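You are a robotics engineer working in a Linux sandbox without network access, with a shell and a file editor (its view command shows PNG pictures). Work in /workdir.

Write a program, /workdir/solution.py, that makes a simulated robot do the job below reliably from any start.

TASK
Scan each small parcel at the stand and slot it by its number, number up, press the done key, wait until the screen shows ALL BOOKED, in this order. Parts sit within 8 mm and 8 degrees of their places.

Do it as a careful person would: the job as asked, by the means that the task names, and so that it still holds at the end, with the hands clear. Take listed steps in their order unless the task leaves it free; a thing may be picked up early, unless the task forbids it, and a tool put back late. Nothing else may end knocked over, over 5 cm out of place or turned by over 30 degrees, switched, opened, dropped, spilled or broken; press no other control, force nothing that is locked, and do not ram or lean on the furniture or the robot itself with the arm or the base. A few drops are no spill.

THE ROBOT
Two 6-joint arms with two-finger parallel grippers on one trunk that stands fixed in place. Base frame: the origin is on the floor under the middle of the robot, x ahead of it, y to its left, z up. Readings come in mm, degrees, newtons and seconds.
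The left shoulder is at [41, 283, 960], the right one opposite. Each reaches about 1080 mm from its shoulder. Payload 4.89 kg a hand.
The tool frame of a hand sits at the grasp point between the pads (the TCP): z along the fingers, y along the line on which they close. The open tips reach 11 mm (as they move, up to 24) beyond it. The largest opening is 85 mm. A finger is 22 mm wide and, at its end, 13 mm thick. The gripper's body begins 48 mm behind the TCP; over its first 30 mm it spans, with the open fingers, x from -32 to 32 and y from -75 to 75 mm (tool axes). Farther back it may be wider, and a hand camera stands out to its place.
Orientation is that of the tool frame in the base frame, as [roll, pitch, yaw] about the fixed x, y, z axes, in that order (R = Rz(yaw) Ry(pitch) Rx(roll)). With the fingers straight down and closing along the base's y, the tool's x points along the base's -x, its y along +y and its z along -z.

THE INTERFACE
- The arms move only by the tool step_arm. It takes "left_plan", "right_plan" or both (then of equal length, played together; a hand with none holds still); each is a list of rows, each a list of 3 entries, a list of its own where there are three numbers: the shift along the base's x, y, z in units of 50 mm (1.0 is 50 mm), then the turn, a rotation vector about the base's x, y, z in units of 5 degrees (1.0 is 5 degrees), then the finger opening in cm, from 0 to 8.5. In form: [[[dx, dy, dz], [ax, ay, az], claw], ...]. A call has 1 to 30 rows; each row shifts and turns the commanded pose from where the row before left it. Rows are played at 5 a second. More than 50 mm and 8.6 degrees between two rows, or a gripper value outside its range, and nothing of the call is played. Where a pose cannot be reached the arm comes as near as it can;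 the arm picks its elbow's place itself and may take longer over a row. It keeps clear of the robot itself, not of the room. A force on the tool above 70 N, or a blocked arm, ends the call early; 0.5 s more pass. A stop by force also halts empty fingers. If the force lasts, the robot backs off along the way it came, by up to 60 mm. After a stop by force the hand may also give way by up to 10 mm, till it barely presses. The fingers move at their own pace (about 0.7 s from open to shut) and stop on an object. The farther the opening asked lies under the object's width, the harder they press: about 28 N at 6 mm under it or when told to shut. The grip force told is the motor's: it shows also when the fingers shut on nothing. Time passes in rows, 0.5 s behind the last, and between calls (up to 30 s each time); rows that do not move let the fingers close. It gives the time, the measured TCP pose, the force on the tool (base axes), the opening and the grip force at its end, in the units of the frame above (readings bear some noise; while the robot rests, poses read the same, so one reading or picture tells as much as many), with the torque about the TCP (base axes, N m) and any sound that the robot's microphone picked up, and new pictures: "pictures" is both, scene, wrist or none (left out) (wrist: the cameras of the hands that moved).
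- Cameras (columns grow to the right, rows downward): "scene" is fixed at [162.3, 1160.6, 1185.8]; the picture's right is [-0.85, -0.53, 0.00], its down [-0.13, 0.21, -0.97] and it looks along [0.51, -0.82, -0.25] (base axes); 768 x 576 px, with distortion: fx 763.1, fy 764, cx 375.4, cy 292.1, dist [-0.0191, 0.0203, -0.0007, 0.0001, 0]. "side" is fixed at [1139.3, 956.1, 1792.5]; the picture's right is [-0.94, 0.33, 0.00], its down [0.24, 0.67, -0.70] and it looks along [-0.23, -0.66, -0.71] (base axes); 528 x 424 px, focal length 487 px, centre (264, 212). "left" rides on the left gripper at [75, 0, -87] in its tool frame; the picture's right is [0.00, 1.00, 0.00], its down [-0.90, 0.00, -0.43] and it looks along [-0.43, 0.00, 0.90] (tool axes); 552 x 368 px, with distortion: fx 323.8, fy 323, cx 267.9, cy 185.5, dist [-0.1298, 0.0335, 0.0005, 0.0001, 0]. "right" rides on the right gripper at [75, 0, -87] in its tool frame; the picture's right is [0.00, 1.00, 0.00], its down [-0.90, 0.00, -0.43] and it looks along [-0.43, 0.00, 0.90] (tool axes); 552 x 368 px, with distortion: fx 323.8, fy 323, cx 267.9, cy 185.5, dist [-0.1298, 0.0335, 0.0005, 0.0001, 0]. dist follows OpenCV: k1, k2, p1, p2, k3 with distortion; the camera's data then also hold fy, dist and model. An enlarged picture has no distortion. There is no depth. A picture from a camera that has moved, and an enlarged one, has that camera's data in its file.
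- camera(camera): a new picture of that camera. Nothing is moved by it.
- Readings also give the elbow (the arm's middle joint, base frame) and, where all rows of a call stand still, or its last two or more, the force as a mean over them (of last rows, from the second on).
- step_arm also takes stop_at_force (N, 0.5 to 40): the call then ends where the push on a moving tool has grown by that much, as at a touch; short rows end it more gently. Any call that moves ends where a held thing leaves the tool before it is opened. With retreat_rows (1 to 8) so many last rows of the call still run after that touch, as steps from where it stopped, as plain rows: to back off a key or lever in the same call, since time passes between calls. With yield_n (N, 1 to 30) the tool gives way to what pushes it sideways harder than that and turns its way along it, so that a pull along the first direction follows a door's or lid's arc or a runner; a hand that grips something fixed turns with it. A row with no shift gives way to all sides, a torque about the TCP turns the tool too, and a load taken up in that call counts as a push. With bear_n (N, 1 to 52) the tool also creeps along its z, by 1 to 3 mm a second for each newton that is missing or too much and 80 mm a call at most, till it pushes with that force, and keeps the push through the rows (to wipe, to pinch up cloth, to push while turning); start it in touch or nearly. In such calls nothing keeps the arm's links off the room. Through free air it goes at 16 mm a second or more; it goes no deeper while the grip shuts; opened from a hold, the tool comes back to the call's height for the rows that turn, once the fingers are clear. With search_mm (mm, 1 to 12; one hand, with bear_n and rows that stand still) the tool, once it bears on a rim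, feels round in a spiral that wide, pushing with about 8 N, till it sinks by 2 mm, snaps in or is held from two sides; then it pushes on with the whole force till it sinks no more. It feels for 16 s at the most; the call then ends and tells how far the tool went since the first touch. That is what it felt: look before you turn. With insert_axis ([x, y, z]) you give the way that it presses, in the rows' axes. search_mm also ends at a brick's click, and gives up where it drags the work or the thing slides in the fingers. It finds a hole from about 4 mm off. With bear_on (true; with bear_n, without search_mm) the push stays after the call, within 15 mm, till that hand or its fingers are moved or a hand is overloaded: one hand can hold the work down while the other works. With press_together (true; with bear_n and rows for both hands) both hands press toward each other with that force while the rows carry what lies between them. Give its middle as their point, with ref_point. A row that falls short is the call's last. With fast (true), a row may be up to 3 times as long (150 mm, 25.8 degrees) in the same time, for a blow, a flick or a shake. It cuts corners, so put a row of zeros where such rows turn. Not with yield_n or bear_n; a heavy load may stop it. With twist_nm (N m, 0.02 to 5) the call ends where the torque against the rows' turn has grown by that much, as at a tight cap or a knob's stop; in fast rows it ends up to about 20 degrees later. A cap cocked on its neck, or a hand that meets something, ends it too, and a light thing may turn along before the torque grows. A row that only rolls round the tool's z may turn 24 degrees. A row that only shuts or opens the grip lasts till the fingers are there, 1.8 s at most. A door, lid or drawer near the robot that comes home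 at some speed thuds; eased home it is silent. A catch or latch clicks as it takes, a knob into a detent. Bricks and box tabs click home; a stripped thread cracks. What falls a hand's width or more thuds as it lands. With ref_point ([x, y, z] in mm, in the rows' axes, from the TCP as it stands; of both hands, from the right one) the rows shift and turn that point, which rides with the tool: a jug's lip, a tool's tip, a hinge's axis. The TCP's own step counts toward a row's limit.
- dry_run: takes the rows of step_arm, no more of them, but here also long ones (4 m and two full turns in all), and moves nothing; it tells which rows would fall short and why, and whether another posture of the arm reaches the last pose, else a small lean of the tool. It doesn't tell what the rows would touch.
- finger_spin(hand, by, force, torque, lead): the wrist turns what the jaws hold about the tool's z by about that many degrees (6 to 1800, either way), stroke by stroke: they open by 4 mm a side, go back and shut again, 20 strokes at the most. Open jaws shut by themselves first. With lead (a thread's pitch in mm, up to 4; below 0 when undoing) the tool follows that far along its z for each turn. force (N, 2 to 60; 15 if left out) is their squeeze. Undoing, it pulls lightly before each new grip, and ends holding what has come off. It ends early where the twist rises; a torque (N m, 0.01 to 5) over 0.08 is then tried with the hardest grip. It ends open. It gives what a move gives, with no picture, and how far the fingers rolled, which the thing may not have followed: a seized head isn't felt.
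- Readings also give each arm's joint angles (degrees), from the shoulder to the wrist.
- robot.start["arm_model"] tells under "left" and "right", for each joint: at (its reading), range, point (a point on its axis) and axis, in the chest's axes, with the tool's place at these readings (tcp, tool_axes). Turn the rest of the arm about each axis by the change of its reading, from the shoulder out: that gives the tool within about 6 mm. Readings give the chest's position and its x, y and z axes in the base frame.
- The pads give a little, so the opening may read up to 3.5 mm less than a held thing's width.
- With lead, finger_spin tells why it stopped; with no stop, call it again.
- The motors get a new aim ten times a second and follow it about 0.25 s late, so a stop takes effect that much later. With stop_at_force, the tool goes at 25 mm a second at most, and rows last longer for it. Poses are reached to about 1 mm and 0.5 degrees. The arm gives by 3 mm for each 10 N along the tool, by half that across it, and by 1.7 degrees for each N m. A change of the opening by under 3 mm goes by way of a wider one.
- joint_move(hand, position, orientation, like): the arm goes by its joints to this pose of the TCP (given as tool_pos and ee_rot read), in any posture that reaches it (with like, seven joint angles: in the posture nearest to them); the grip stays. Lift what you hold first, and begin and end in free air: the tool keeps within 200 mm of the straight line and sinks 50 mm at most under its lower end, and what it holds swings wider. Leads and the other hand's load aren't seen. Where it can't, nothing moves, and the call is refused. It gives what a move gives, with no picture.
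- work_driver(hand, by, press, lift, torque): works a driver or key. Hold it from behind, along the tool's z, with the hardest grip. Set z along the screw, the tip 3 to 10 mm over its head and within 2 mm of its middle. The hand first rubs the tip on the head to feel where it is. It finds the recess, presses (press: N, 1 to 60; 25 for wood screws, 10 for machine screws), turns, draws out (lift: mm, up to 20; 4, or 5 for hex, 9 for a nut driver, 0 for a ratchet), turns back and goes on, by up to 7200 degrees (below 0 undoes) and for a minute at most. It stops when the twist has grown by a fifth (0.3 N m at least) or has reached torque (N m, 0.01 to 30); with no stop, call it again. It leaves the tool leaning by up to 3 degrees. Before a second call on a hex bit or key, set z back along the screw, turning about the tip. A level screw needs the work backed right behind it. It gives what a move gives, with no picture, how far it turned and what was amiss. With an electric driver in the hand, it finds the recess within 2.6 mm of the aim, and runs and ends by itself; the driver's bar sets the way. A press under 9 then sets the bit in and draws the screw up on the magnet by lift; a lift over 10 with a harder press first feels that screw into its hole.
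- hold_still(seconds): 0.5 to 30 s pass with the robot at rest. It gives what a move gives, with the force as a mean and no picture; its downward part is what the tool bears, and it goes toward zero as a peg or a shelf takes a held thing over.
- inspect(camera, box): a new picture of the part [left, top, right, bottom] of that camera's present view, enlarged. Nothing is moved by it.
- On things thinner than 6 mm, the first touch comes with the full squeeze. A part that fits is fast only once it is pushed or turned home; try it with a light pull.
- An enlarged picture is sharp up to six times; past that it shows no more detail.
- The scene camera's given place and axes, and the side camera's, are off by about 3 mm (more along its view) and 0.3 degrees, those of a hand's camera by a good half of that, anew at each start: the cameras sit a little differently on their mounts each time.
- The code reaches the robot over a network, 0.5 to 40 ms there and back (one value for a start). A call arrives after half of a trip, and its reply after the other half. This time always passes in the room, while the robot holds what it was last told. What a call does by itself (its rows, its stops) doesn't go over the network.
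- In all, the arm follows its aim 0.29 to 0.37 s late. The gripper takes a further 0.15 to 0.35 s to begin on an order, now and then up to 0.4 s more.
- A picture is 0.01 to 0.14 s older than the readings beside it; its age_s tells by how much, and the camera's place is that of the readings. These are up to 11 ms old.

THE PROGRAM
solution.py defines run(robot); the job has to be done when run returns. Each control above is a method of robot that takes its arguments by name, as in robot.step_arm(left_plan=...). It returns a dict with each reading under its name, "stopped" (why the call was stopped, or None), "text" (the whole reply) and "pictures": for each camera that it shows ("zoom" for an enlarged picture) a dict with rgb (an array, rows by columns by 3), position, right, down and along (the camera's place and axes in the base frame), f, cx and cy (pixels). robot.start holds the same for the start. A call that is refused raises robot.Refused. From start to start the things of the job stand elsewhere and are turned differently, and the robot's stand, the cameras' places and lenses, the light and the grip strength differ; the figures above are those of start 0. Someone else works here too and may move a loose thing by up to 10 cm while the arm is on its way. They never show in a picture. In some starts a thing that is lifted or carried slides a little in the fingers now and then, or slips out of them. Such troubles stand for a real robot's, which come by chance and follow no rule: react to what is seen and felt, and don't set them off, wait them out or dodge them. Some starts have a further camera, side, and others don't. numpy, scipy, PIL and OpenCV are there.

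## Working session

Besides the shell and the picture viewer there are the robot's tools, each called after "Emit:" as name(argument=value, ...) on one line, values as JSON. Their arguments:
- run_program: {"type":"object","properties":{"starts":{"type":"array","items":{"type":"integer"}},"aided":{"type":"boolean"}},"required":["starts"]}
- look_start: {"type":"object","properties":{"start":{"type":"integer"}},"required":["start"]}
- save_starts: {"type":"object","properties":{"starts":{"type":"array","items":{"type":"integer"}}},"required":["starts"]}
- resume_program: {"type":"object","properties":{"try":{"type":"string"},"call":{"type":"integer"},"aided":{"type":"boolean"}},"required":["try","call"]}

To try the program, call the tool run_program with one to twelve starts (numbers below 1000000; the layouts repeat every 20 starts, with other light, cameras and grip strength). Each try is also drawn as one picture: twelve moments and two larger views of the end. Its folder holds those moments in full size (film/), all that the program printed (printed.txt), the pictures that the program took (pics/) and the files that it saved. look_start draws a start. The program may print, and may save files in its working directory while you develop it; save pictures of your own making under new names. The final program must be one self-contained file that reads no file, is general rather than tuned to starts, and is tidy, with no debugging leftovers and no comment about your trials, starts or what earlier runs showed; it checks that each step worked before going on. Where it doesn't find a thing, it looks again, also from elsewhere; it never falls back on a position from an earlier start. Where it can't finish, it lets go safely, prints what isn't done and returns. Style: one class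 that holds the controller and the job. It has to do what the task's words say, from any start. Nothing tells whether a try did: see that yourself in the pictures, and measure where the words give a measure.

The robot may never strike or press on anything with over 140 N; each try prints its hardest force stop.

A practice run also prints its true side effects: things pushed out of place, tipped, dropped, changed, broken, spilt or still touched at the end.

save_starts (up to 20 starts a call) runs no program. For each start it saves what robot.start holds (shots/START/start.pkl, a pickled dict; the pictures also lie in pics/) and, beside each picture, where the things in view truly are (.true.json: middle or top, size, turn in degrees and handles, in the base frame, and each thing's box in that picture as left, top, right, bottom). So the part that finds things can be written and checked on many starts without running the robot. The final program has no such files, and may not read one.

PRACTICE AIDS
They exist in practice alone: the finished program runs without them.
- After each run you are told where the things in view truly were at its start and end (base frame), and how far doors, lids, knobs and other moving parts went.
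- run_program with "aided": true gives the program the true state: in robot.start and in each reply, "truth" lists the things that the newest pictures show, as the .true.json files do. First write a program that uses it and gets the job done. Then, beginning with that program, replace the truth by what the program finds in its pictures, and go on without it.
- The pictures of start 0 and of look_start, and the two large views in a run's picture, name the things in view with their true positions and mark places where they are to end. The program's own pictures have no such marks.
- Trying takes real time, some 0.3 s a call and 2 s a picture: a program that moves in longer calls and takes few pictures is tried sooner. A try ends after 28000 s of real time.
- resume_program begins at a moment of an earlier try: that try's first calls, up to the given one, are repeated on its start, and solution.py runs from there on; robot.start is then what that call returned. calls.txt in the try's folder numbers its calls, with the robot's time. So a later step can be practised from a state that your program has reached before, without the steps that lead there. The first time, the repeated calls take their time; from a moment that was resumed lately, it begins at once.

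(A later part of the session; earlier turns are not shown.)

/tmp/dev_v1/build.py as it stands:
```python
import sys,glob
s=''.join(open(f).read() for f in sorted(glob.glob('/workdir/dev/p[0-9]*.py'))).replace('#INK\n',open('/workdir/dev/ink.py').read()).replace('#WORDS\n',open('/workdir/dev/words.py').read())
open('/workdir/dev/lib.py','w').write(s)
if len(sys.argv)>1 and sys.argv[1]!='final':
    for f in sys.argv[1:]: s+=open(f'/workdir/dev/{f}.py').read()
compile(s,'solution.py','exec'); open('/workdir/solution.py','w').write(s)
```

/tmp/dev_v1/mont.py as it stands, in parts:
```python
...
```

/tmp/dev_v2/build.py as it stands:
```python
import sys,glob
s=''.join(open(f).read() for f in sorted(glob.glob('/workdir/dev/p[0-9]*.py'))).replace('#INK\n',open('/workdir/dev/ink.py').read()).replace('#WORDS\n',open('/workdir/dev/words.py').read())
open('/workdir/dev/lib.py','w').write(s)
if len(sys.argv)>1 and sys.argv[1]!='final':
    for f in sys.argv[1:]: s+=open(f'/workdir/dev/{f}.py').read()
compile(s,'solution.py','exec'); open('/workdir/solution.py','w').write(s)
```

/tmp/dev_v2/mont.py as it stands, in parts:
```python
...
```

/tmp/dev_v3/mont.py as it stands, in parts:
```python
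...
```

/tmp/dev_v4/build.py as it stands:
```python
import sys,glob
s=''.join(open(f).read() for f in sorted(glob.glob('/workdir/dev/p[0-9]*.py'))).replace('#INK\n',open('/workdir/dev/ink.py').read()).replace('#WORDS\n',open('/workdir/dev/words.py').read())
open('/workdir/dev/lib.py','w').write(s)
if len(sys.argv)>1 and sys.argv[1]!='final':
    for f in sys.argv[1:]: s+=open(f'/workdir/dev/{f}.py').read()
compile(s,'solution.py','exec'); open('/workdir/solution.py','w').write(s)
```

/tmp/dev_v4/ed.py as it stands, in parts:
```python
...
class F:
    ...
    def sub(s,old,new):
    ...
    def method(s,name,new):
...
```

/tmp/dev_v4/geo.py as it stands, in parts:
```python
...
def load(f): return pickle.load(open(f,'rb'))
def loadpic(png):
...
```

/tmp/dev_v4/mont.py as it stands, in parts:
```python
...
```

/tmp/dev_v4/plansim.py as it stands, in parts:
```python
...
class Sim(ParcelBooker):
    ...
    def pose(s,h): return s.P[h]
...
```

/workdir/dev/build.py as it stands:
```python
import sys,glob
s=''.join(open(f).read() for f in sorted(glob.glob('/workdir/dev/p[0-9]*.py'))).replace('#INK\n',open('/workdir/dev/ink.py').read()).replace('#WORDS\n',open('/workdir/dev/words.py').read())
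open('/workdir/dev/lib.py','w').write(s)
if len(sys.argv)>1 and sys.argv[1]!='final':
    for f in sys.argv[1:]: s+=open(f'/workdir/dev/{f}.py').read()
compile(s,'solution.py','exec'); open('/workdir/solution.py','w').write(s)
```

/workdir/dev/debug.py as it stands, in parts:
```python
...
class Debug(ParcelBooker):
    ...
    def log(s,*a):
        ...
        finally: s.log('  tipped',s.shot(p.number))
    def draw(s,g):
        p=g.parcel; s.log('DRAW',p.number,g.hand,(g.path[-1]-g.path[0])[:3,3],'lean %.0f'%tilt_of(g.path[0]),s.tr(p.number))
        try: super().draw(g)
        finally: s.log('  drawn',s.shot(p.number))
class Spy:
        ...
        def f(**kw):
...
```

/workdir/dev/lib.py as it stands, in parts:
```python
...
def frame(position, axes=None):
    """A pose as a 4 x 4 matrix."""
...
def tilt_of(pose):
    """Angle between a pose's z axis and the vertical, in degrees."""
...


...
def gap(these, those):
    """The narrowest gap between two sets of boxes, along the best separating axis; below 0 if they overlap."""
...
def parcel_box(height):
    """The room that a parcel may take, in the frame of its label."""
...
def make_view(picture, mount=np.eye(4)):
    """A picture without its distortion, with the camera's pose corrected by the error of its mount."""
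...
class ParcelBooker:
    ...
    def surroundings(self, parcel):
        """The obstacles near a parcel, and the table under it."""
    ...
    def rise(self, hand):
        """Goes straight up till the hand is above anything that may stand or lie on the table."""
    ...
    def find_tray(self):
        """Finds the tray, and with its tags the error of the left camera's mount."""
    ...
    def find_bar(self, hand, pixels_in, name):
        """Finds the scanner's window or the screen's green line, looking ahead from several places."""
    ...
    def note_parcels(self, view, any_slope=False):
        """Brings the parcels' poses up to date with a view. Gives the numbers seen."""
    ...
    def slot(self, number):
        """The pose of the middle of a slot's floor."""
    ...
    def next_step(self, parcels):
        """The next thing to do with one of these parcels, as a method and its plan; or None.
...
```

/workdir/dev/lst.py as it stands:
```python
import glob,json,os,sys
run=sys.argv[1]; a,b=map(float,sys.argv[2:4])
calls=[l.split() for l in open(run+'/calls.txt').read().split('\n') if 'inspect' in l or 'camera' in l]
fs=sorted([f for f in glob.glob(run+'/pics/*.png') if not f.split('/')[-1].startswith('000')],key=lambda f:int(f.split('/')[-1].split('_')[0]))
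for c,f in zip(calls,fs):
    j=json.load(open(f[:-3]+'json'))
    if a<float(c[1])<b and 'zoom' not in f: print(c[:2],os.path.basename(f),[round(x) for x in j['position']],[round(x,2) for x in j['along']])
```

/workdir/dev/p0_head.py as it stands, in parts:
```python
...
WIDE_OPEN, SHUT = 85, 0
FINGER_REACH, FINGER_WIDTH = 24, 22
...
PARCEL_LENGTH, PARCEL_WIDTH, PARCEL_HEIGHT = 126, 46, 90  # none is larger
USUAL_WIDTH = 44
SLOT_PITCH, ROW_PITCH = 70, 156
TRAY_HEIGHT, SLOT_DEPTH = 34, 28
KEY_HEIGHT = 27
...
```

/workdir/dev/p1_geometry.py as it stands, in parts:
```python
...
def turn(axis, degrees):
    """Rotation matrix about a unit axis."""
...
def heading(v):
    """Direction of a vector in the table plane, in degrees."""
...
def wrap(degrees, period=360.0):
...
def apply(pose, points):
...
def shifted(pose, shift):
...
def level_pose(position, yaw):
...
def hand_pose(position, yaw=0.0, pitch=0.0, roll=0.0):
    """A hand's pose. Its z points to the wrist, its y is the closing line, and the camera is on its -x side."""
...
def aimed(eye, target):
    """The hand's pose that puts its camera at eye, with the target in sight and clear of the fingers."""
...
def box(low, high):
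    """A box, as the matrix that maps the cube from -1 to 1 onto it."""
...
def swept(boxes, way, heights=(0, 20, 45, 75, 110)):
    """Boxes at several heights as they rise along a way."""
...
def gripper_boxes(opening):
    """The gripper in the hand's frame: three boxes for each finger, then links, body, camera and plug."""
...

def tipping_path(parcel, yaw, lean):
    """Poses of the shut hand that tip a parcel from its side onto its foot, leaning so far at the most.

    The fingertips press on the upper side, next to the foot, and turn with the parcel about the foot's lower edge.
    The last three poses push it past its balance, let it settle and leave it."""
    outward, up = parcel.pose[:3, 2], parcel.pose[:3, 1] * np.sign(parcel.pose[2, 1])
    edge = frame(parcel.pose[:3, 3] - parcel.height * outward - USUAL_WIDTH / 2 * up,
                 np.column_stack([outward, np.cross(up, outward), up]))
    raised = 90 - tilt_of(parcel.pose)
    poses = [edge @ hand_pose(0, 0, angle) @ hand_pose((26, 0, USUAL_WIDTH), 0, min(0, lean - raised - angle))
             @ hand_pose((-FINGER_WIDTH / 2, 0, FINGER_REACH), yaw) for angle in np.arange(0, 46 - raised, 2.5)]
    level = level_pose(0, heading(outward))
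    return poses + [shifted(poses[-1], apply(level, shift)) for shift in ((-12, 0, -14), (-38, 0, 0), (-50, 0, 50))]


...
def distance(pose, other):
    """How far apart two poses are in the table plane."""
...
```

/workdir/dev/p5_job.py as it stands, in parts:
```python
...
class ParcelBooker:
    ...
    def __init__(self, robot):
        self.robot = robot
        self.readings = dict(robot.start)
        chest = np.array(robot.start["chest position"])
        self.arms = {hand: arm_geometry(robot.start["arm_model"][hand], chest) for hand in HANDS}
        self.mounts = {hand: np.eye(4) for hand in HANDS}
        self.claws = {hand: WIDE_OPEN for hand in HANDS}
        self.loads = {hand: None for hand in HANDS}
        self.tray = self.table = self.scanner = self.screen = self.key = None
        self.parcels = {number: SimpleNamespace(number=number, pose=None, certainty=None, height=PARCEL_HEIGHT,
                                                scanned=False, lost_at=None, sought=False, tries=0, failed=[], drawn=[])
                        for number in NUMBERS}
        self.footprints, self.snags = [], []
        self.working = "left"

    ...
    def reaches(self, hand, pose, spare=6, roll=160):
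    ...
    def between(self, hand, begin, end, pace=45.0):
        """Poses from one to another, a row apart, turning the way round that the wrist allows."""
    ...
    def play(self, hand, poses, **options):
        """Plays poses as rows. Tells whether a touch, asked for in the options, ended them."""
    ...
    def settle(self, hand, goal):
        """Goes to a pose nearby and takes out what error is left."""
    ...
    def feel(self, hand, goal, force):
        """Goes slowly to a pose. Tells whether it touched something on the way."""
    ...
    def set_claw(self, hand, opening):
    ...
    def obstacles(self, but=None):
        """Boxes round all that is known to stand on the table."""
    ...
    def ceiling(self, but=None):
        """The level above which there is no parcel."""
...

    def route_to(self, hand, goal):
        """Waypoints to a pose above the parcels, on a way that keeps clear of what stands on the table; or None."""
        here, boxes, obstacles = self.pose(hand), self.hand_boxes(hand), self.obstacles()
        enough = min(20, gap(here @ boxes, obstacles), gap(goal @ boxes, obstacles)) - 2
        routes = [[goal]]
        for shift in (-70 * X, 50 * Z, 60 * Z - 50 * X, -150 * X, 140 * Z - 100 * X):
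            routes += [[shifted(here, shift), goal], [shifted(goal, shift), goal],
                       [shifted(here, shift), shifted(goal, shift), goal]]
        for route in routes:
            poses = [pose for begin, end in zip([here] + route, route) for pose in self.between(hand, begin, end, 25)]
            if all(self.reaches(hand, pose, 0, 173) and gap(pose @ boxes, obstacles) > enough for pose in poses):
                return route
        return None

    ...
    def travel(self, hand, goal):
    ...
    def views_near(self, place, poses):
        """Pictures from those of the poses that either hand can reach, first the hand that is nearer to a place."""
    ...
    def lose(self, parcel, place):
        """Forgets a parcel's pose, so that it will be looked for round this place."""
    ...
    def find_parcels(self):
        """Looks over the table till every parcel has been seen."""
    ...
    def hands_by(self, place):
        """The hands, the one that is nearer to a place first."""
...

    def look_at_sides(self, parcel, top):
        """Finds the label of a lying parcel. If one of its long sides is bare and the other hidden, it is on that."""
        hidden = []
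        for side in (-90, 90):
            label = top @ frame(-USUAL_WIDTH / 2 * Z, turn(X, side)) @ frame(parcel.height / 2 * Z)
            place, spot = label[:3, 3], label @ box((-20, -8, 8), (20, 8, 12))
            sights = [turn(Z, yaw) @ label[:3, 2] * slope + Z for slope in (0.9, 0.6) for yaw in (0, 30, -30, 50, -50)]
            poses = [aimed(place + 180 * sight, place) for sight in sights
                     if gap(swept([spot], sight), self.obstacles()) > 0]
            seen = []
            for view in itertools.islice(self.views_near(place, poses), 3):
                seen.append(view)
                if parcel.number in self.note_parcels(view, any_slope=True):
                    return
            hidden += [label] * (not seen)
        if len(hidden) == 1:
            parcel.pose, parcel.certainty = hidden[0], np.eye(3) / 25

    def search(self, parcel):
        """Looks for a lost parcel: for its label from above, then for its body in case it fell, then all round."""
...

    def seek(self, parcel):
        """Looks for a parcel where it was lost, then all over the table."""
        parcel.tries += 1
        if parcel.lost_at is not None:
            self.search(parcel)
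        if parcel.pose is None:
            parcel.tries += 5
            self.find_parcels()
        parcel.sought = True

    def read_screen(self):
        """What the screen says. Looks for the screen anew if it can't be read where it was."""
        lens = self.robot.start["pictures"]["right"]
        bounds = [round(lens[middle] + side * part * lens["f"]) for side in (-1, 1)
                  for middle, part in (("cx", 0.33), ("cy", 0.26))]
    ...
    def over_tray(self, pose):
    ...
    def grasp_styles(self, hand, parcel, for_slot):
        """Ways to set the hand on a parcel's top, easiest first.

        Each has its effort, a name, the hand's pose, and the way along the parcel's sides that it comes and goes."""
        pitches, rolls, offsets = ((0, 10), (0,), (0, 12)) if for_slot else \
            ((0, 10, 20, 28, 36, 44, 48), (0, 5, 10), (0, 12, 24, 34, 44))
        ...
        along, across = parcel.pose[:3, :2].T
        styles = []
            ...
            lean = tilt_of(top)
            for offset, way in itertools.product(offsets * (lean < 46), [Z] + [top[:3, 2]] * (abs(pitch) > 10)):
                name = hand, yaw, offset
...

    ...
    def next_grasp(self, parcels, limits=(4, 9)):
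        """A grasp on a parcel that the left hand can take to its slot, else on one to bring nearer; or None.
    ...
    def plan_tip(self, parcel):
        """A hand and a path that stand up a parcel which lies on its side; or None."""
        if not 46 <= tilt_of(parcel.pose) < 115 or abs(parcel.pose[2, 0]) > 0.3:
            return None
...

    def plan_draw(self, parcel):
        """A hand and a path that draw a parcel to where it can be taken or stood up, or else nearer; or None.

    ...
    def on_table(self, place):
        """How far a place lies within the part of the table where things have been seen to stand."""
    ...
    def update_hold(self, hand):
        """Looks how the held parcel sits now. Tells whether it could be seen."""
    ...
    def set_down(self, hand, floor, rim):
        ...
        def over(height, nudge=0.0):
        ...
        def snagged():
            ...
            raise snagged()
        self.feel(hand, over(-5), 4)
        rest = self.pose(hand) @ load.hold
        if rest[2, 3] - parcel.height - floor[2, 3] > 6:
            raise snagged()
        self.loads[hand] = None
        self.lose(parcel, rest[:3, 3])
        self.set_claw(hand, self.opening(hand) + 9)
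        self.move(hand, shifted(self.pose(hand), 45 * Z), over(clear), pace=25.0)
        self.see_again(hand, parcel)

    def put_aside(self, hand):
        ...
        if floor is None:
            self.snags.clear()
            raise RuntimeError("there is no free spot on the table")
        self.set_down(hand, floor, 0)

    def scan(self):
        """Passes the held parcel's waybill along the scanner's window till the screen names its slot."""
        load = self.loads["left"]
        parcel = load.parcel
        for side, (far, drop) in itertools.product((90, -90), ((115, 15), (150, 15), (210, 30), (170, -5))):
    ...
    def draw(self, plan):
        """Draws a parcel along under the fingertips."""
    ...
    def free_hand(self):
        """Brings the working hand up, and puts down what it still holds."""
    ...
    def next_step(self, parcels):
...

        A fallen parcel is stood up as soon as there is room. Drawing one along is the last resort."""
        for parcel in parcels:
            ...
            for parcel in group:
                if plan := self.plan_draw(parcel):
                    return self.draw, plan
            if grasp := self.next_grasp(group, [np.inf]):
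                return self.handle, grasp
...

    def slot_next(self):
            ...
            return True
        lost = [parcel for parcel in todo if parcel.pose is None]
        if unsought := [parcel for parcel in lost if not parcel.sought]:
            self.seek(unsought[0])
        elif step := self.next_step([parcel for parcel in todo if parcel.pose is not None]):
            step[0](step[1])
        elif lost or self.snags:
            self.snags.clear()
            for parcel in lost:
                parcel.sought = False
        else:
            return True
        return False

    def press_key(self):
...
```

View /tmp/m1.png

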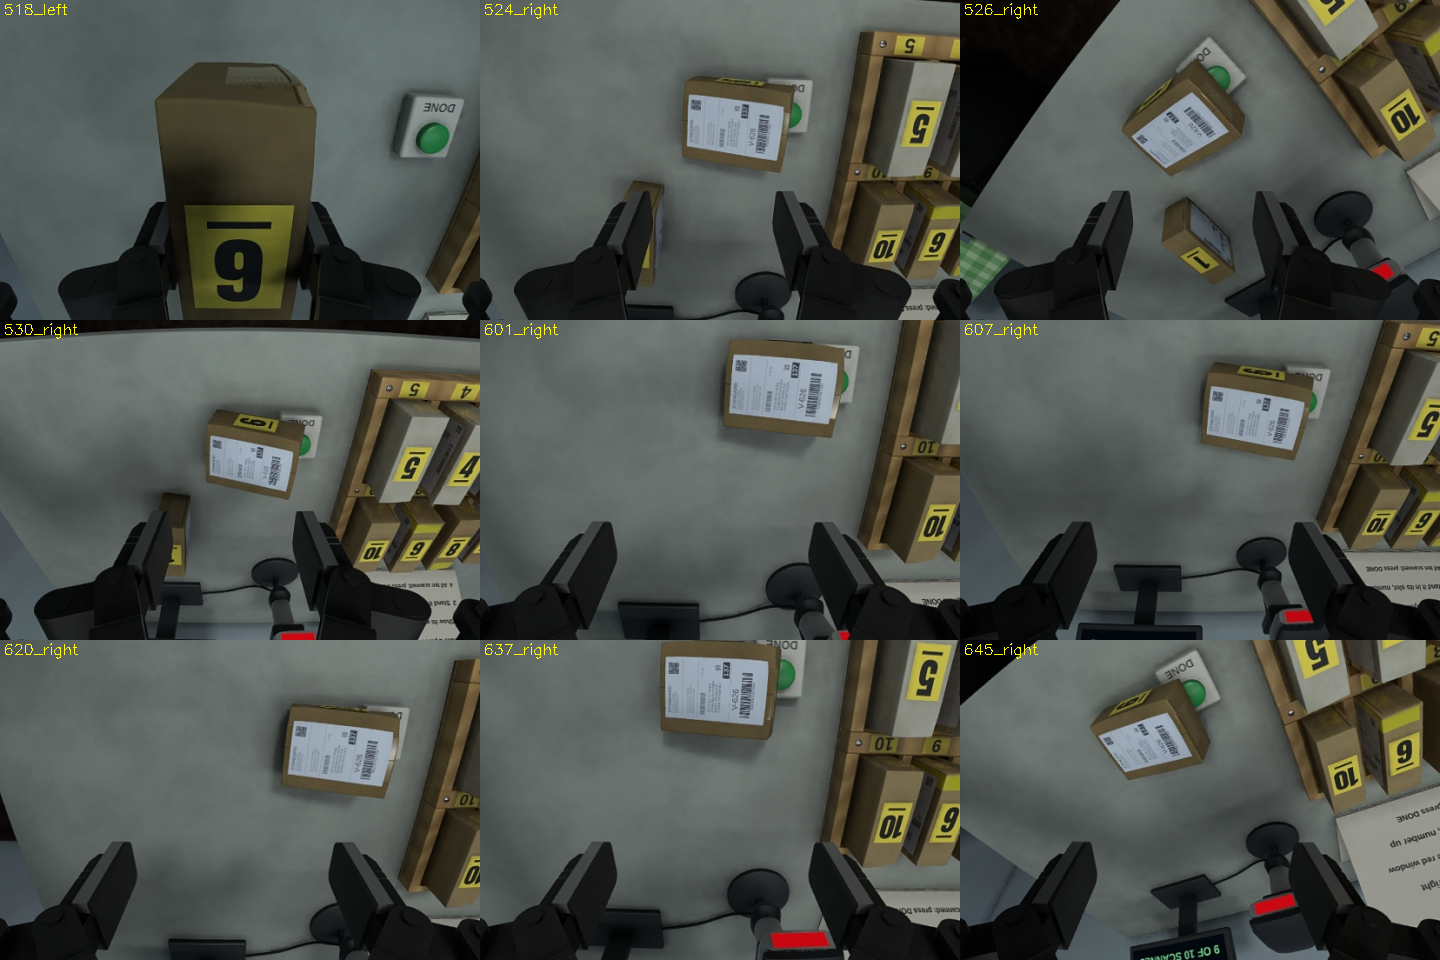

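```bash
cd /workdir/dev; cat state.py mkstate.py exp2.py geo.py; cat > /tmp/t120.py <<'EOF'
import sys; sys.path.insert(0,'/workdir/dev')
from plansim import *
j=Sim(0)
for n,p in j.parcels.items():
    if n!=6: p.pose=j.slot(n)@frame(p.height*Z); p.scanned=True
p=j.parcels[6]
for name in ('530_right','607_right','627_right','645_right'):
    v=make_view(geo.loadpic(f'/workdir/runs/025_start120/pics/{name}.png'))
    p.pose=None
    print(name,j.note_parcels(v,True))
    if p.pose is None: continue
    print(p.pose[:3,3],'tilt',tilt_of(p.pose),'x axis',p.pose[:3,0]*100,'z',p.pose[:3,2]*100, 'gap', gap([p.pose@parcel_box(p.height)],j.surroundings(p)[:-1]))
    s=j.next_step([p])
    if s: print(s[0].__name__,s[1].hand,s[1].path[0][:3,3],s[1].path[-1][:3,3]-s[1].path[0][:3,3],tilt_of(s[1].path[0]))
EOF
python3 /tmp/t120.py
```

```text
ARM={'left': {'at': [12.19, 9.16, 0.0, 94.89, 104.05, 89.97, 12.19], 'range': [[-170.0, 170.0], [-95.0, 112.0], [0.0, 0.0], [2.0, 164.0], [-66.0, 273.0], [-170.0, 170.0], [-175.0, 175.0]], 'point': [[60.0, 420.0, 0.0], [30.9, 285.1, 0.0], [30.9, 285.1, 0.0], [124.6, 398.9, 419.6], [496.3, 318.6, 324.4], [469.5, 194.5, 324.4], [567.2, 173.3, 224.4]], 'axis': [[0.0, 0.0, -1.0], [0.2111, 0.9775, 0.0], [0.0, 0.0, 0.0], [0.2111, 0.9775, 0.0], [-0.2111, -0.9775, 0.0], [0.9775, -0.2111, -0.0001], [0.0002, 0.0006, 1.0]], 'slides': [False, False, False, False, False, False, False], 'tcp': [567.2, 173.2, 82.4], 'tool_axes': [[-1.0, 0.0, 0.0002], [0.0, 1.0, -0.0006], [-0.0002, -0.0006, -1.0]]}, 'right': {'at': [-11.98, 11.28, 0.0, 99.91, 111.18, 90.0, -11.98], 'range': [[-170.0, 170.0], [-95.0, 112.0], [0.0, 0.0], [2.0, 164.0], [-66.0, 273.0], [-170.0, 170.0], [-175.0, 175.0]], 'point': [[60.0, -420.0, 0.0], [88.6, -285.0, 0.0], [88.6, -285.0, 0.0], [142.8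, -430.4, 416.8], [500.3, -506.3, 275.2], [526.7, -382.0, 275.2], [624.5, -402.8, 175.2]], 'axis': [[0.0, 0.0, 1.0], [0.2075, 0.9782, 0.0], [0.0, 0.0, 0.0], [0.2075, 0.9782, 0.0], [-0.2075, -0.9782, 0.0], [-0.9782, 0.2075, 0.0], [0.0, 0.0, -1.0]], 'slides': [False, False, False, False, False, False, False], 'tcp': [624.5, -402.8, 33.1], 'tool_axes': [[-1.0, 0.0, 0.0], [0.0, 1.0, 0.0], [0.0, 0.0, -1.0]]}}
LENS={'f': 323.8, 'cx': 267.9, 'cy': 185.5}
def restore(robot,cls):
    spy=Spy(robot); spy.start=dict(robot.start); spy.start['arm_model']=ARM; spy.start['chest position']=[0,0,960.]; spy.start['pictures']=dict(right=LENS)
    if 'left_tool_pos' not in spy.start: spy.start.update(robot.hold_still(seconds=0.5)); spy.start['pictures']=dict(right=LENS)
    j=spy.job=cls(spy); j.mounts=dict(left=np.array([[1.0, -0.00115, -0.00262, 1.08194], [0.00114, 0.99999, -0.00298, -1.54148], [0.00262, 0.00298, 0.99999, 1.55234], [0.0, 0.0, 0.0, 1.0]]),right=np.array([[1.0, -0.00076, 0.00061, -0.37937], [0.00076, 1.0, 0.00051, -1.1133], [-0.00061, -0.00051, 1.0, 2.70733], [0.0, 0.0, 0.0, 1.0]]))
    j.tray=np.array([[0.99999, 0.00451, 0.0, 638.24832], [-0.00451, 0.99999, 0.0, 469.20034], [0.0, 0.0, 1.0, 773.97257], [0.0, 0.0, 0.0, 1.0]]); j.table=739.9725653805501; j.screen=np.array([[0.99992, 0.01254, 0.0, 1096.01342], [-0.01254, 0.99992, 0.0, -172.09843], [0.0, 0.0, 1.0, 899.10213], [0.0, 0.0, 0.0, 1.0]])
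    j.scanner=frame([927.24832, 61.20034, 928.97257]); j.key=frame([722.24832, 61.20034, 766.97257])
    j.footprints=[np.array([638.24832, 469.20034])+p for p in ((60,-480),(70,-830),(360,-820),(320,-500))]
    return j
import sys,pickle,glob,numpy as np
run=sys.argv[1]; start=int(run.split('start')[-1])%20
d=pickle.load(open(sorted(glob.glob(run+'/c*.pkl'))[-1],'rb'))
s=pickle.load(open(f'/workdir/shots/{start}/start.pkl','rb'))
L=lambda a:np.round(a,5).tolist()
t=d['tray'][:3,3]
open('/workdir/dev/state.py','w').write(f"""
ARM={s['arm_model']!r}
LENS={ {k:s['pictures']['right'][k] for k in ('f','cx','cy')}!r}
def restore(robot,cls):
    spy=Spy(robot); spy.start=dict(robot.start); spy.start['arm_model']=ARM; spy.start['chest position']=[0,0,960.]; spy.start['pictures']=dict(right=LENS)
    if 'left_tool_pos' not in spy.start: spy.start.update(robot.hold_still(seconds=0.5)); spy.start['pictures']=dict(right=LENS)
    j=spy.job=cls(spy); j.mounts=dict(left=np.array({L(d['mounts']['left'])}),right=np.array({L(d['mounts']['right'])}))
    j.tray=np.array({L(d['tray'])}); j.table={d['table']}; j.screen=np.array({L(d['screen'])})
    j.scanner=frame({L(t+(289,-408,155))}); j.key=frame({L(t+(84,-408,-7))})
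    j.footprints=[np.array({L(t[:2])})+p for p in ((60,-480),(70,-830),(360,-820),(320,-500))]
    return j
""")

def topple(j,hand,n,way):
    t=j.robot.truth[n]; a=turn(Z,t['yaw'])[:,0]; nn=np.cross(Z,a); nn*=np.sign(nn@way)
    c=np.r_[t['centre'][:2],t['foot_top_z'][1]+12]; H=hand_pose(c-50*nn,wrap(heading(nn),180))
    j.set_claw(hand,0); j.lose(j.parcels[n],c+40*nn); j.travel(hand,shifted(H,90*Z)); j.move(hand,H); j.move(hand,shifted(H,65*nn),pace=8.); j.move(hand,shifted(H,65*nn+90*Z)); j.free_hand(); j.robot.camera(camera='scene')
def setup(robot):
    j=restore(robot,Debug)
    j.robot.camera(camera='scene')
    for n,t in j.robot.truth.items():
        p=j.parcels[n]; p.height=t['size'][2]; p.certainty=np.eye(3)*.01
        if t['tilt']<2:
            p.pose=level_pose(t['centre'][:2]+[t['foot_top_z'][1]],t['yaw']); p.scanned=j.is_slotted(p)
        else: j.lose(p,np.array(t['centre'])+(-50,-40,0))
    return j
def run(robot):
    j=setup(robot)
    try: j.persist(j.slot_next,10); j.persist(j.press_key,2)
    except Exception: j.log('CRASH',traceback.format_exc()[-700:])
    print(''.join(l for l in open('log.txt') if 'screen' not in l and 'hold ' not in l))
import numpy as np,cv2,pickle,json
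def load(f): return pickle.load(open(f,'rb'))
def loadpic(png):
    p=json.load(open(png[:-4]+'.json')); p={k:(np.array(v,float) if isinstance(v,list) else v) for k,v in p.items()}
    p['rgb']=cv2.imread(png)[...,::-1].copy(); return p
def axes(p): return np.array([p['right'],p['down'],p['along']])
def project(p,X):
    X=np.asarray(X,float); c=(X-p['position'])@axes(p).T
    x=c[...,0]/c[...,2]; y=c[...,1]/c[...,2]
    if 'dist' in p:
        k1,k2,p1,p2,k3=p['dist']; r2=x*x+y*y; g=1+r2*(k1+r2*(k2+r2*k3))
        x,y=x*g+2*p1*x*y+p2*(r2+2*x*x), y*g+p1*(r2+2*y*y)+2*p2*x*y
    return np.stack([p['f']*x+p['cx'],p.get('fy',p['f'])*y+p['cy']],-1)
def rays(p,uv):
    uv=np.asarray(uv,float).reshape(-1,1,2)
    K=np.array([[p['f'],0,p['cx']],[0,p.get('fy',p['f']),p['cy']],[0,0,1]])
    n=cv2.undistortPointsIter(uv,K,np.array(p.get('dist',np.zeros(5)),float),None,None,(3,30,1e-9)).reshape(-1,2)
    d=np.c_[n,np.ones(len(n))]@axes(p); return d/np.linalg.norm(d,axis=1,keepdims=True)
def onplane(p,uv,z):
    d=rays(p,uv); return p['position']+d*((z-p['position'][2])/d[:,2])[:,None]
def tri(obs):
    A=np.zeros((3,3));b=np.zeros(3)
    for p,uv in obs:
        d=rays(p,uv)[0]; M=np.eye(3)-np.outer(d,d); A+=M; b+=M@p['position']
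    X=np.linalg.solve(A,b)
    return X,[np.round(project(p,X)-uv,1) for p,uv in obs]
def patch(p,o,u,v,w,h,s):
    a=(np.arange(int(w*s))+.5)/s-w/2; b=(np.arange(int(h*s))+.5)/s-h/2
    X=np.asarray(o,float)+a[None,:,None]*np.asarray(u,float)+b[:,None,None]*np.asarray(v,float)
    m=project(p,X).astype(np.float32)
    return cv2.remap(p['rgb'],m[...,0],m[...,1],cv2.INTER_LINEAR)Traceback (most recent call last):
    m, n = a.shape[-2:]
    ^^^^
ValueError: not enough values to unpack (expected 2, got 0)

During handling of the above exception, another exception occurred:

Traceback (most recent call last):
  File "/tmp/t120.py", line 10, in <module>
    print(name,j.note_parcels(v,True))
               ~~~~~~~~~~~~~~^^^^^^^^
  File "/workdir/dev/lib.py", line 1044, in note_parcels
    doubt = np.linalg.inv(certainty) + np.linalg.inv(parcel.certainty)
                                       ~~~~~~~~~~~~~^^^^^^^^^^^^^^^^^^
numpy.linalg.LinAlgError: 0-dimensional array given. Array must be at least two-dimensional
```

```bash
cd /workdir/dev; sed -i 's/^p=j.parcels\[6\]/for q in j.parcels.values(): q.certainty=np.eye(3)*.1\np=j.parcels[6]/' /tmp/t120.py; python3 /tmp/t120.py; grep -h -A12 '"done key"' /workdir/shots/0/pics/000_side.true.json | tr -d '\n ' | head -c 600
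```

```text
530_right [9, 6, 8, 10, 5]
[681.6   1.3 780.6] tilt 89.58808230823513 x axis [ 5.7 95.8 28.2] z [-99.8   5.8   0.7] gap -5.196454057858084
draw right [726.3  -7.8 826.4] [125.2 -82.6   0. ] 0.0
607_right [6, 9, 10]
[682.7  -0.2 780.3] tilt 89.55951861464008 x axis [ 4.8 95.8 28.1] z [-99.9   4.8   0.8] gap -5.0907389086391674
draw right [731.3  -6.5 828.1] [149.8  -7.6   0. ] 14.999999999999996
627_right [6, 10]
[683.1  -1.5 780.9] tilt 89.65939639950362 x axis [ 4.1 95.8 28.3] z [-99.9   4.1   0.6] gap -4.155927198759564
draw right [731.7  -7.6 828.7] [149.9  -6.4   0. ] 14.999999999999996
645_right [6, 9, 10]
[695.3  -6.  768.4] tilt 88.9341783079018 x axis [ 5.9 96.7 24.8] z [-99.8   5.6   1.9] gap -15.966821590453101
{"time_s":0.0,"things":[{"name":"smallparcel","centre":[827.0,-8.0,776.0],"size":[114.0,42.0,72.0],"yaw":71.0,"tilt":0,"foot_top_z":[740.0,812.0],"box":[248,187,263,231]},{"name":"smallparcel","centre":[681.0,-53.0,783.0],"size":[118.0,44.0,86.0],"yaw":-27.0,"tilt":0,"foot_top_z":[740.0,826.0],"box":[276,170,316,203]},{"name":"smallparcel","centre":[733.0,-199.0,780.0],"size":[121.0,45.0,80.0],"yaw":174.0,"tilt":0,"foot_top_z":[740.0,820.0],"box":[244,146,284,177]},{"name":"smallparcel","centre":[694.0,-275.0,777.0],"size":[125.0,46.0,74.0],"yaw":-179.0,"tilt":0,"foot_top_z":[740.0,814.0],"box
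```

```bash
cd /workdir/runs; python3 ../dev/lst.py 025_start134 90 1100 | awk '{printf "%s %s %s %s %s %s | ", $1,$2,$3,$4,$5,$6; if(NR%3==0) print ""}' | tr -d "[]',"| sed 's/.png//g'
```

```text
55 100.1 069_left 630 -67 1003 | 68 120.1 085_left 795 346 998 | 71 124.6 088_left 794 347 939 | 
78 133.9 097_left 794 348 998 | 80 138.1 099_left 599 -178 950 | 88 150.1 109_left 597 -182 1010 | 
101 170.2 124_left 635 349 1009 | 105 175.9 128_left 640 349 948 | 111 184.1 135_left 640 347 1008 | 
114 194.2 139_right 625 -260 952 | 120 204.1 146_right 628 -259 1005 | 122 207.6 148_right 622 -142 1003 | 
129 216.7 156_right 567 -143 1092 | 132 225.8 160_left 620 -140 948 | 141 238.9 170_left 622 -143 1004 | 
160 264.9 190_left 794 138 1001 | 166 273.9 197_left 797 139 952 | 175 285.5 207_left 796 138 1010 | 
178 296.2 210_right 763 -254 951 | 185 307.3 218_right 764 -252 1017 | 187 311.0 220_right 624 -168 1017 | 
193 320.2 227_right 623 -168 919 | 199 327.4 233_right 623 -167 1016 | 202 335.6 237_left 621 -166 951 | 
210 347.0 245_left 619 -166 1017 | 223 367.7 259_left 793 417 1015 | 226 372.3 263_left 792 417 953 | 
235 384.1 272_left 794 421 1013 | 238 394.1 276_right 802 -184 950 | 244 403.9 282_right 804 -185 1005 | 
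246 408.5 284_right 623 -166 1002 | 252 417.9 291_right 625 -169 907 | 258 425.1 297_right 622 -169 1002 | 
261 433.3 300_left 623 -168 951 | 270 446.3 310_left 623 -168 1012 | 283 467.0 324_left 638 419 1010 | 
286 471.6 327_left 639 419 946 | 294 482.4 335_left 582 422 1090 | 297 492.1 339_right 774 -349 954 | 
303 501.5 345_right 770 -348 1012 | 305 505.8 347_right 626 -169 1007 | 310 513.8 352_right 625 -169 913 | 
318 523.3 361_right 623 -168 1005 | 321 531.3 364_left 620 -166 950 | 328 542.0 371_left 622 -168 1009 | 
341 561.5 385_left 638 208 1006 | 344 566.1 388_left 639 210 944 | 350 574.5 395_left 637 209 1006 | 
353 583.2 398_right 608 -327 952 | 361 595.6 406_right 612 -325 1005 | 363 599.4 408_right 622 -170 1005 | 
366 605.1 412_right 624 -167 906 | 371 611.2 417_right 623 -167 1004 | 374 619.1 420_left 622 -166 951 | 
383 631.8 429_left 620 -166 1008 | 396 651.0 443_left 639 137 1006 | 400 656.7 447_left 641 139 945 | 
408 667.2 455_left 639 139 1005 | 410 672.9 458_left 783 -113 919 | 419 686.4 467_left 762 -129 976 | 
421 689.7 469_left 623 -141 976 | 427 698.8 475_left 621 -143 880 | 434 707.3 482_left 621 -142 975 | 
436 709.5 485_left 647 -144 950 | 445 722.6 494_left 649 -142 1009 | 458 742.1 507_left 794 206 1003 | 
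464 750.1 514_left 795 208 943 | 472 760.5 522_left 794 208 1005 | 475 771.0 525_right 638 -386 952 | 
484 783.8 534_right 639 -388 1014 | 486 788.3 536_right 623 -168 1013 | 489 794.3 540_right 624 -170 916 | 
494 800.6 545_right 624 -170 1012 | 497 808.5 548_left 620 -168 952 | 506 821.2 557_left 621 -166 1014 | 
519 841.2 571_left 642 276 1012 | 522 846.9 574_left 638 279 958 | 530 860.8 582_left 650 -141 1018 | 
535 870.2 587_left 645 -146 936 | 541 878.7 593_left 644 -144 1037 | 544 889.3 597_left 648 -143 951 | 
551 899.7 604_left 648 -145 1013 | 554 904.5 607_left 641 279 1011 | 558 910.2 611_left 640 280 949 | 
564 918.4 617_left 638 276 1012 | 567 926.9 620_right 928 -457 921 | 574 937.8 628_right 926 -458 974 | 
576 943.5 630_right 625 -142 976 | 582 952.6 636_right 620 -144 876 | 587 958.7 641_right 623 -146 971 | 
590 967.4 644_left 648 -143 948 | 599 981.5 653_left 645 -142 1009 | 612 1001.4 667_left 795 279 1003 | 
617 1008.2 672_left 794 279 943 | 623 1016.4 678_left 794 279 1004 | 625 1019.4 680_left 648 368 1094 | 
627 1023.0 682_left 646 190 1093 | 629 1026.0 684_left 647 282 1093 | 631 1029.7 686_left 626 15 1022 | 
```

```bash
cd /workdir/runs/025_start134/pics; python3 /workdir/dev/mont.py /tmp/m1.png 3 480 557_left.png 571_left.png 574_left.png 582_left.png 587_left.png 593_left.png 327_left.png 335_left.png 324_left.png; sed -n 519,531p ../calls.txt | tr '\n' ';'
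```

```text
519 841.2 s camera;520 843.6 s step_arm;521 846.9 s step_arm;522 846.9 s camera;523 848.1 s step_arm;524 849.2 s step_arm;525 850.8 s step_arm;526 852.4 s step_arm;527 854.3 s step_arm;528 855.4 s step_arm;529 860.8 s step_arm;530 860.8 s camera;531 863.2 s step_arm;
```

View /tmp/m1.png

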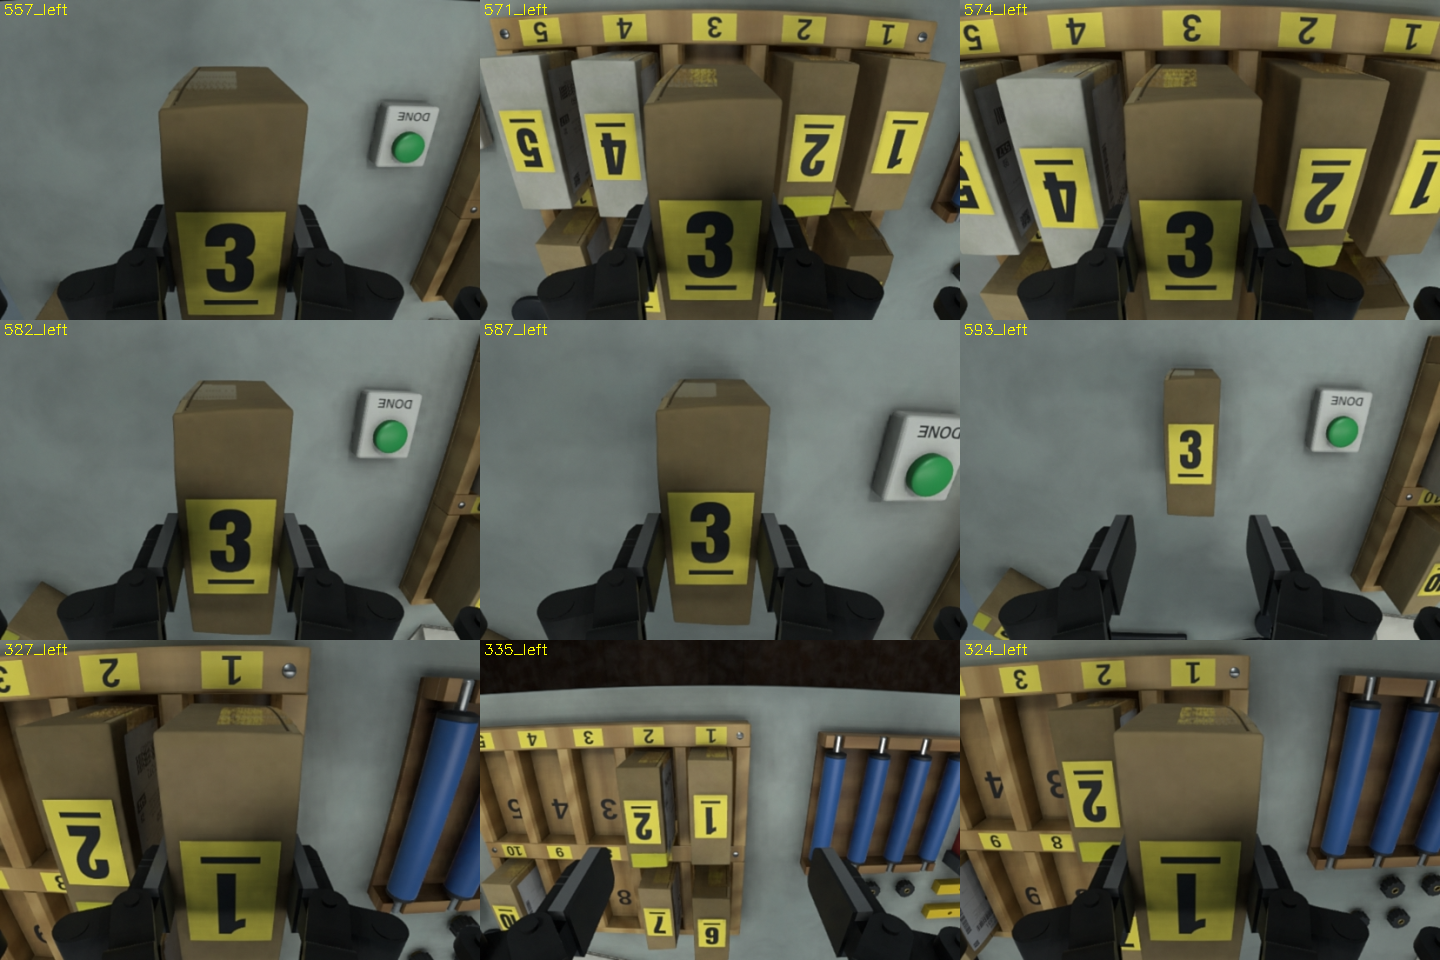

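Emit:
save_starts(starts=[120])

```text
shots/120: start.pkl, pics/000_scene.true.json, pics/000_right.true.json, pics/000_left.true.json, pics/000_side.true.json
```

```bash
cd /workdir/dev; rm -rf /tmp/dev_v5; cp -r /workdir/dev /tmp/dev_v5; cat > /tmp/fix3.py <<'EOF'
import sys; sys.path.insert(0,'/workdir/dev')
from ed import F
with F('p1_geometry.py') as f:
    f.sub('''def tipping_path(''','''def laid_flat(parcel, floor):
    """The pose of a fallen parcel if it lay flat on its side at the level of a floor."""
    middle = apply(parcel.pose, -parcel.height / 2 * Z)
    return level_pose((*middle[:2], floor + USUAL_WIDTH / 2), heading(parcel.pose[:, 2])) \\
        @ frame(parcel.height / 2 * X, np.column_stack([Y, Z, X]))


def tipping_path(''')
with F('p5_job.py') as f:
    f.sub('''                                                scanned=False, lost_at=None, sought=False, tries=0, failed=[], drawn=[])
''','''                                                scanned=False, lost_at=None, sought=False, tries=0, failed=[], slid=[])
''')
    f.sub('''    def route_to(self, hand, goal):
''','''    def past_key(self, hand, goal):
        """Waypoints that carry a load between the key and the scanner where the straight way leads over the key."""
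        lane = (self.key[0, 3] + self.scanner[0, 3]) / 2
        poses = [shifted(pose, (lane - pose[0, 3]) * X) for pose in self.between(hand, self.pose(hand), goal, 10)[1:-1]
                 if abs(pose[1, 3] - self.key[1, 3]) < 70 and pose[0, 3] < lane - 40]
        return poses[:1] + poses[1:][-1:] + [goal]

    def route_to(self, hand, goal):
''')
    f.sub('''        routes = [[goal]]
''','''        routes = [self.past_key(hand, goal), [goal]] if self.loads[hand] else [[goal]]
''')
    f.method('look_at_sides','''
    def label_views(self, label):
        """Pictures of a label that faces sideways, from as squarely in front of it as there is room."""
        place, spot = label[:3, 3], label @ box((-20, -8, 8), (20, 8, 12))
        sights = [turn(Z, yaw) @ label[:3, 2] * slope + Z for slope in (0.9, 0.6) for yaw in (0, 30, -30, 50, -50)]
        return self.views_near(place, [aimed(place + 180 * sight, place) for sight in sights
                                       if gap(swept([spot], sight), self.obstacles()) > 0])

    def look_at_sides(self, parcel, top):
        """Finds the label of a lying parcel. If one of its long sides is bare and the other hidden, it is on that."""
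        hidden = []
        for side in (-90, 90):
            label = top @ frame(-USUAL_WIDTH / 2 * Z, turn(X, side)) @ frame(parcel.height / 2 * Z)
            seen = []
            for view in itertools.islice(self.label_views(label), 3):
                seen.append(view)
                if parcel.number in self.note_parcels(view, any_slope=True):
                    return
            hidden += [label] * (not seen)
        if len(hidden) == 1:
            parcel.pose, parcel.certainty = hidden[0], np.eye(3) / 25
''')
    f.method('seek','''
    def seek(self, parcel):
        """Looks for a parcel where it was lost, then all over the table. Takes a closer look if it has fallen over."""
        parcel.tries += 1
        if parcel.lost_at is not None:
            self.search(parcel)
        if parcel.pose is None:
            parcel.tries += 5
            self.find_parcels()
        parcel.sought = True
        if parcel.pose is not None and tilt_of(parcel.pose) > FALLEN:
            for view in itertools.islice(self.label_views(parcel.pose), 2):
                self.note_parcels(view, any_slope=True)
''')
    f.sub('offsets * (lean < 46)','offsets * (lean < FALLEN)')
    f.sub('if not 46 <= tilt_of(parcel.pose) < 115','if not FALLEN <= tilt_of(parcel.pose) < 115')
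    f.method('plan_draw','''
    def plan_slide(self, parcel):
        """A hand and a path that slide a parcel to where it can be taken or stood up, or else nearer; or None.

        The fingertips push on its side or draw it by its top. One that stands is only drawn, and only lengthwise."""
        own, near = parcel.pose @ parcel_box(parcel.height), self.surroundings(parcel)[:-1]
        middle, fallen, snug = own[:3, 3], tilt_of(parcel.pose) > FALLEN, min(2, gap([own], near)) - 3
        _, *sides, top = sorted([*own[:3, :3].T, *-own[:3, :3].T], key=lambda face: face[2] / np.linalg.norm(face))
        draws = [(top, heading(parcel.pose[:, 0]) + yaw, False) for yaw in range(0, 360, 30 if fallen else 180)]
        pushes = [(side, heading(-side), True) for side in sides]
        home, options = frame((*np.median(self.footprints, 0), 0)), []
        for (face, yaw, pushing), far in itertools.product(draws * (snug > -15) + pushes * fallen, (25, 50, 100, 150)):
            way = turn(Z, yaw) @ X
            if gap(swept([own], way, range(10, far + 1, 20)), near) < snug \\
                    or self.on_table(middle + far * way) < min(10, self.on_table(middle) + 10):
                continue
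            plan = self.sliding_path(parcel, middle + face - pushing * (30 * way + 8 * Z), way, far, pushing)
            if plan:
                sequel = self.after_slide(parcel, far * way)
                in_vain = sum(done.pushing == pushing and done.way @ way > 0.9
                              and distance(done.path[0], plan.path[0]) < 15 for done in parcel.slid)
                cost = distance(shifted(own, far * way), home) + abs(far - 50) / 2 - 200 * pushing + 400 * in_vain \\
                    + 40 * (sequel.cost if sequel else 15)
                options += [(cost, plan)] * bool(sequel or not self.over_tray(own))
        return min(options, key=lambda option: option[0], default=(0, None))[1]

    def sliding_path(self, parcel, begin, way, far, pushing):
        """A hand and a path that take the shut fingertips from a place along a way, clear of all else; or None."""
        own, near, fingers = parcel.pose @ parcel_box(parcel.height), self.surroundings(parcel), gripper_boxes(SHUT)
        for pitch, hand in itertools.product((0, 15, 30, 42), self.hands_by(begin)):
            outward, length = heading(begin - self.arms[hand].base), far + 15 * pushing
            for swing in [wrap(heading(way) - outward, 90)] if pushing else (0, 45, -45):
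                first = hand_pose(begin, outward, pitch) @ hand_pose(0, swing) \\
                    @ frame((FINGER_WIDTH / 2 * (pitch > 0), 0, FINGER_REACH))
                last, down = shifted(first, length * way), swept(first @ fingers, Z)
                boxes = [*down, *swept(last @ fingers, Z), *swept(first @ fingers, way, range(0, length, 25))]
                if all(self.reaches(hand, shifted(pose, lift * Z)) for pose in (first, last) for lift in (-8, 90)) \\
                        and gap(boxes, near) > 5 and gap(down, [own] * pushing) > 4:
                    return SimpleNamespace(hand=hand, parcel=parcel, way=way, pushing=pushing,
                                           path=[first] + self.between(hand, first, last, 8.0))
        return None

    def after_slide(self, parcel, shift):
        """The plan that would take a parcel or stand it up once it has slid so far; or None."""
        moved = SimpleNamespace(**{**vars(parcel), "pose": shifted(parcel.pose, shift)})
        if tilt_of(parcel.pose) < FALLEN:
            return self.next_grasp([moved])
        flat = laid_flat(moved, self.table)
        if gap([flat @ parcel_box(parcel.height)], self.obstacles(but=parcel)) > 0:
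            moved.pose = flat
        return self.plan_tip(moved)
''')
    f.sub('''        self.feel(hand, over(-5), 4)
        rest = self.pose(hand) @ load.hold
        if rest[2, 3] - parcel.height - floor[2, 3] > 6:
            raise snagged()
        self.loads[hand] = None
        self.lose(parcel, rest[:3, 3])
''','''        self.feel(hand, over(-5), 4)
        if self.pose(hand)[2, 3] > over(6)[2, 3]:
            self.update_hold(hand)
        if self.pose(hand)[2, 3] > over(6)[2, 3]:
            raise snagged()
        self.loads[hand] = None
        self.lose(parcel, floor[:3, 3])
''')
    f.method('set_on','''
    def set_on(self, plan, beside=False):
        """Sets the shut fingertips on or beside a parcel, where a path begins. Gives the path as it lies from there."""
        hand, parcel, first = plan.hand, plan.parcel, plan.path[0]
        parcel.tries += 1
        self.set_claw(hand, SHUT)
        above = shifted(first, (self.ceiling() + FINGER_REACH + 15 - first[2, 3]) * Z)
        self.travel(hand, above)
        self.settle(hand, above)
        self.lose(parcel, plan.path[-1 if beside else -4][:3, 3])
        touched = self.feel(hand, first if beside else shifted(first, -12 * Z), 2.5)
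        if touched == beside or self.pose(hand)[2, 3] > first[2, 3] + 12:
            raise RuntimeError(f"the fingertips did not come down as planned at parcel {parcel.number}")
        return [shifted(pose, (self.pose(hand) - first)[:3, 3]) for pose in plan.path]
''')
    f.method('draw','''
    def slide(self, plan):
        """Pushes a parcel along, or draws it along under the fingertips."""
        plan.parcel.slid.append(plan)
        hand, path = plan.hand, self.set_on(plan, beside=plan.pushing)
        if plan.pushing:
            self.feel(hand, path[-1], 12)
        else:
            self.play(hand, path[:1] * 4 + path[1:], bear_n=4)
        away = -10 * plan.way if plan.pushing else 40 * Z
        self.play(hand, self.between(hand, self.pose(hand), shifted(self.pose(hand), away), 10.0))
        self.free_hand()
''')
    f.sub('Drawing one along is the last resort.','Sliding one along is the last resort.')
    f.sub('''                if plan := self.plan_draw(parcel):
                    return self.draw, plan
''','''                if plan := self.plan_slide(parcel):
                    return self.slide, plan
''')
    f.sub('''        lost = [parcel for parcel in todo if parcel.pose is None]
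        if unsought := [parcel for parcel in lost if not parcel.sought]:
            self.seek(unsought[0])
''','''        if lost := [parcel for parcel in todo if parcel.pose is None and not parcel.sought]:
            self.seek(lost[0])
''')
    f.sub('''        elif lost or self.snags:
            self.snags.clear()
            for parcel in lost:
                parcel.sought = False
        else:
            return True
        return False
''','''        else:
            self.snags.clear()
            for parcel in todo:
                parcel.sought, parcel.tries = False, parcel.tries + 3
                if parcel.pose is not None and tilt_of(parcel.pose) > 1:
                    self.lose(parcel, parcel.pose[:3, 3])
        return False
''')
with F('p0_head.py') as f:
    f.sub('''USUAL_WIDTH = 44
''','''USUAL_WIDTH = 44
FALLEN = 46  # the tilt from which a parcel no longer counts as standing
''')
with F('debug.py') as f:
    f.sub('''    def draw(s,g):
        p=g.parcel; s.log('DRAW',p.number''','''    def slide(s,g):
        p=g.parcel; s.log('PUSH' if g.pushing else 'DRAW',p.number''')
    f.sub('try: super().draw(g)','try: super().slide(g)')
with F('plansim.py') as f:
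    f.sub('def draw(s,g):','def slide(s,g):')
EOF
python3 /tmp/fix3.py && python3 build.py final && awk 'length>120{print FILENAME": "FNR": "length}' /workdir/solution.py; time python3 /tmp/t120.py
```

```text
530_right [9, 6, 8, 10, 5]
[681.6   1.3 780.6] tilt 89.58808230823513 x axis [ 5.7 95.8 28.2] z [-99.8   5.8   0.7] gap -5.196454057858084
slide right [657.3  -1.4 798. ] [114.8  -6.6   0. ] 14.999999999999996
607_right [6, 9, 10]
[682.7  -0.2 780.3] tilt 89.55951861464008 x axis [ 4.8 95.8 28.1] z [-99.9   4.8   0.8] gap -5.0907389086391674
slide left [658.4   4.5 797.9] [114.9  -5.5   0. ] 14.999999999999996
627_right [6, 10]
[683.1  -1.5 780.9] tilt 89.65939639950362 x axis [ 4.1 95.8 28.3] z [-99.9   4.1   0.6] gap -4.155927198759564
slide right [653.1  -0.3 796.9] [164.9  -6.8   0. ] 0.0
645_right [6, 9, 10]
[695.3  -6.  768.4] tilt 88.9341783079018 x axis [ 5.9 96.7 24.8] z [-99.8   5.6   1.9] gap -15.966821590453101
slide right [665.3  -4.4 784.4] [114.8  -6.4   0. ] 0.0
real	0m16.831s
user	0m16.455s
sys	0m0.253s
```

```bash
cd /workdir/dev; cat > mkstate2.py <<'EOF'
import sys,pickle,glob,json,numpy as np
start=int(sys.argv[1])
s=pickle.load(open(f'/workdir/shots/{start}/start.pkl','rb'))
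fp={}
for f in glob.glob(f'/workdir/shots/{start}/pics/*.true.json'):
    for t in json.load(open(f))['things']:
        if t['name']=='small parcel': fp[max(t['size'])]=t['centre'][:2]
open('/workdir/dev/state.py','w').write(f"""
ARM={s['arm_model']!r}
LENS={ {k:s['pictures']['right'][k] for k in ('f','cx','cy')}!r}
def restore(robot,cls):
    spy=Spy(robot); spy.start=dict(robot.start); spy.start['arm_model']=ARM; spy.start['chest position']={s['chest position']!r}; spy.start['pictures']=dict(right=LENS)
    if 'left_tool_pos' not in spy.start: spy.start.update(robot.hold_still(seconds=0.5)); spy.start['pictures']=dict(right=LENS)
    j=spy.job=cls(spy); j.footprints=[np.array(p) for p in {list(fp.values())!r}]
    j.table=740; j.rise('left'); j.rise('right'); j.set_claw('left',85); j.set_claw('right',85)
    j.find_tray(); j.scanner=j.find_bar('left',red_window,'scanner'); j.key=frame(j.tray[:3,3]+(84,-408,-7)); j.screen=j.find_bar('right',count_line,'screen')
    j.log('restored',j.tray[:3,3],j.scanner[:3,3],j.screen[:3,3])
    return j
""")
EOF
python3 mkstate2.py 120; python3 build.py debug state exp2
```

```text
(no output)
```

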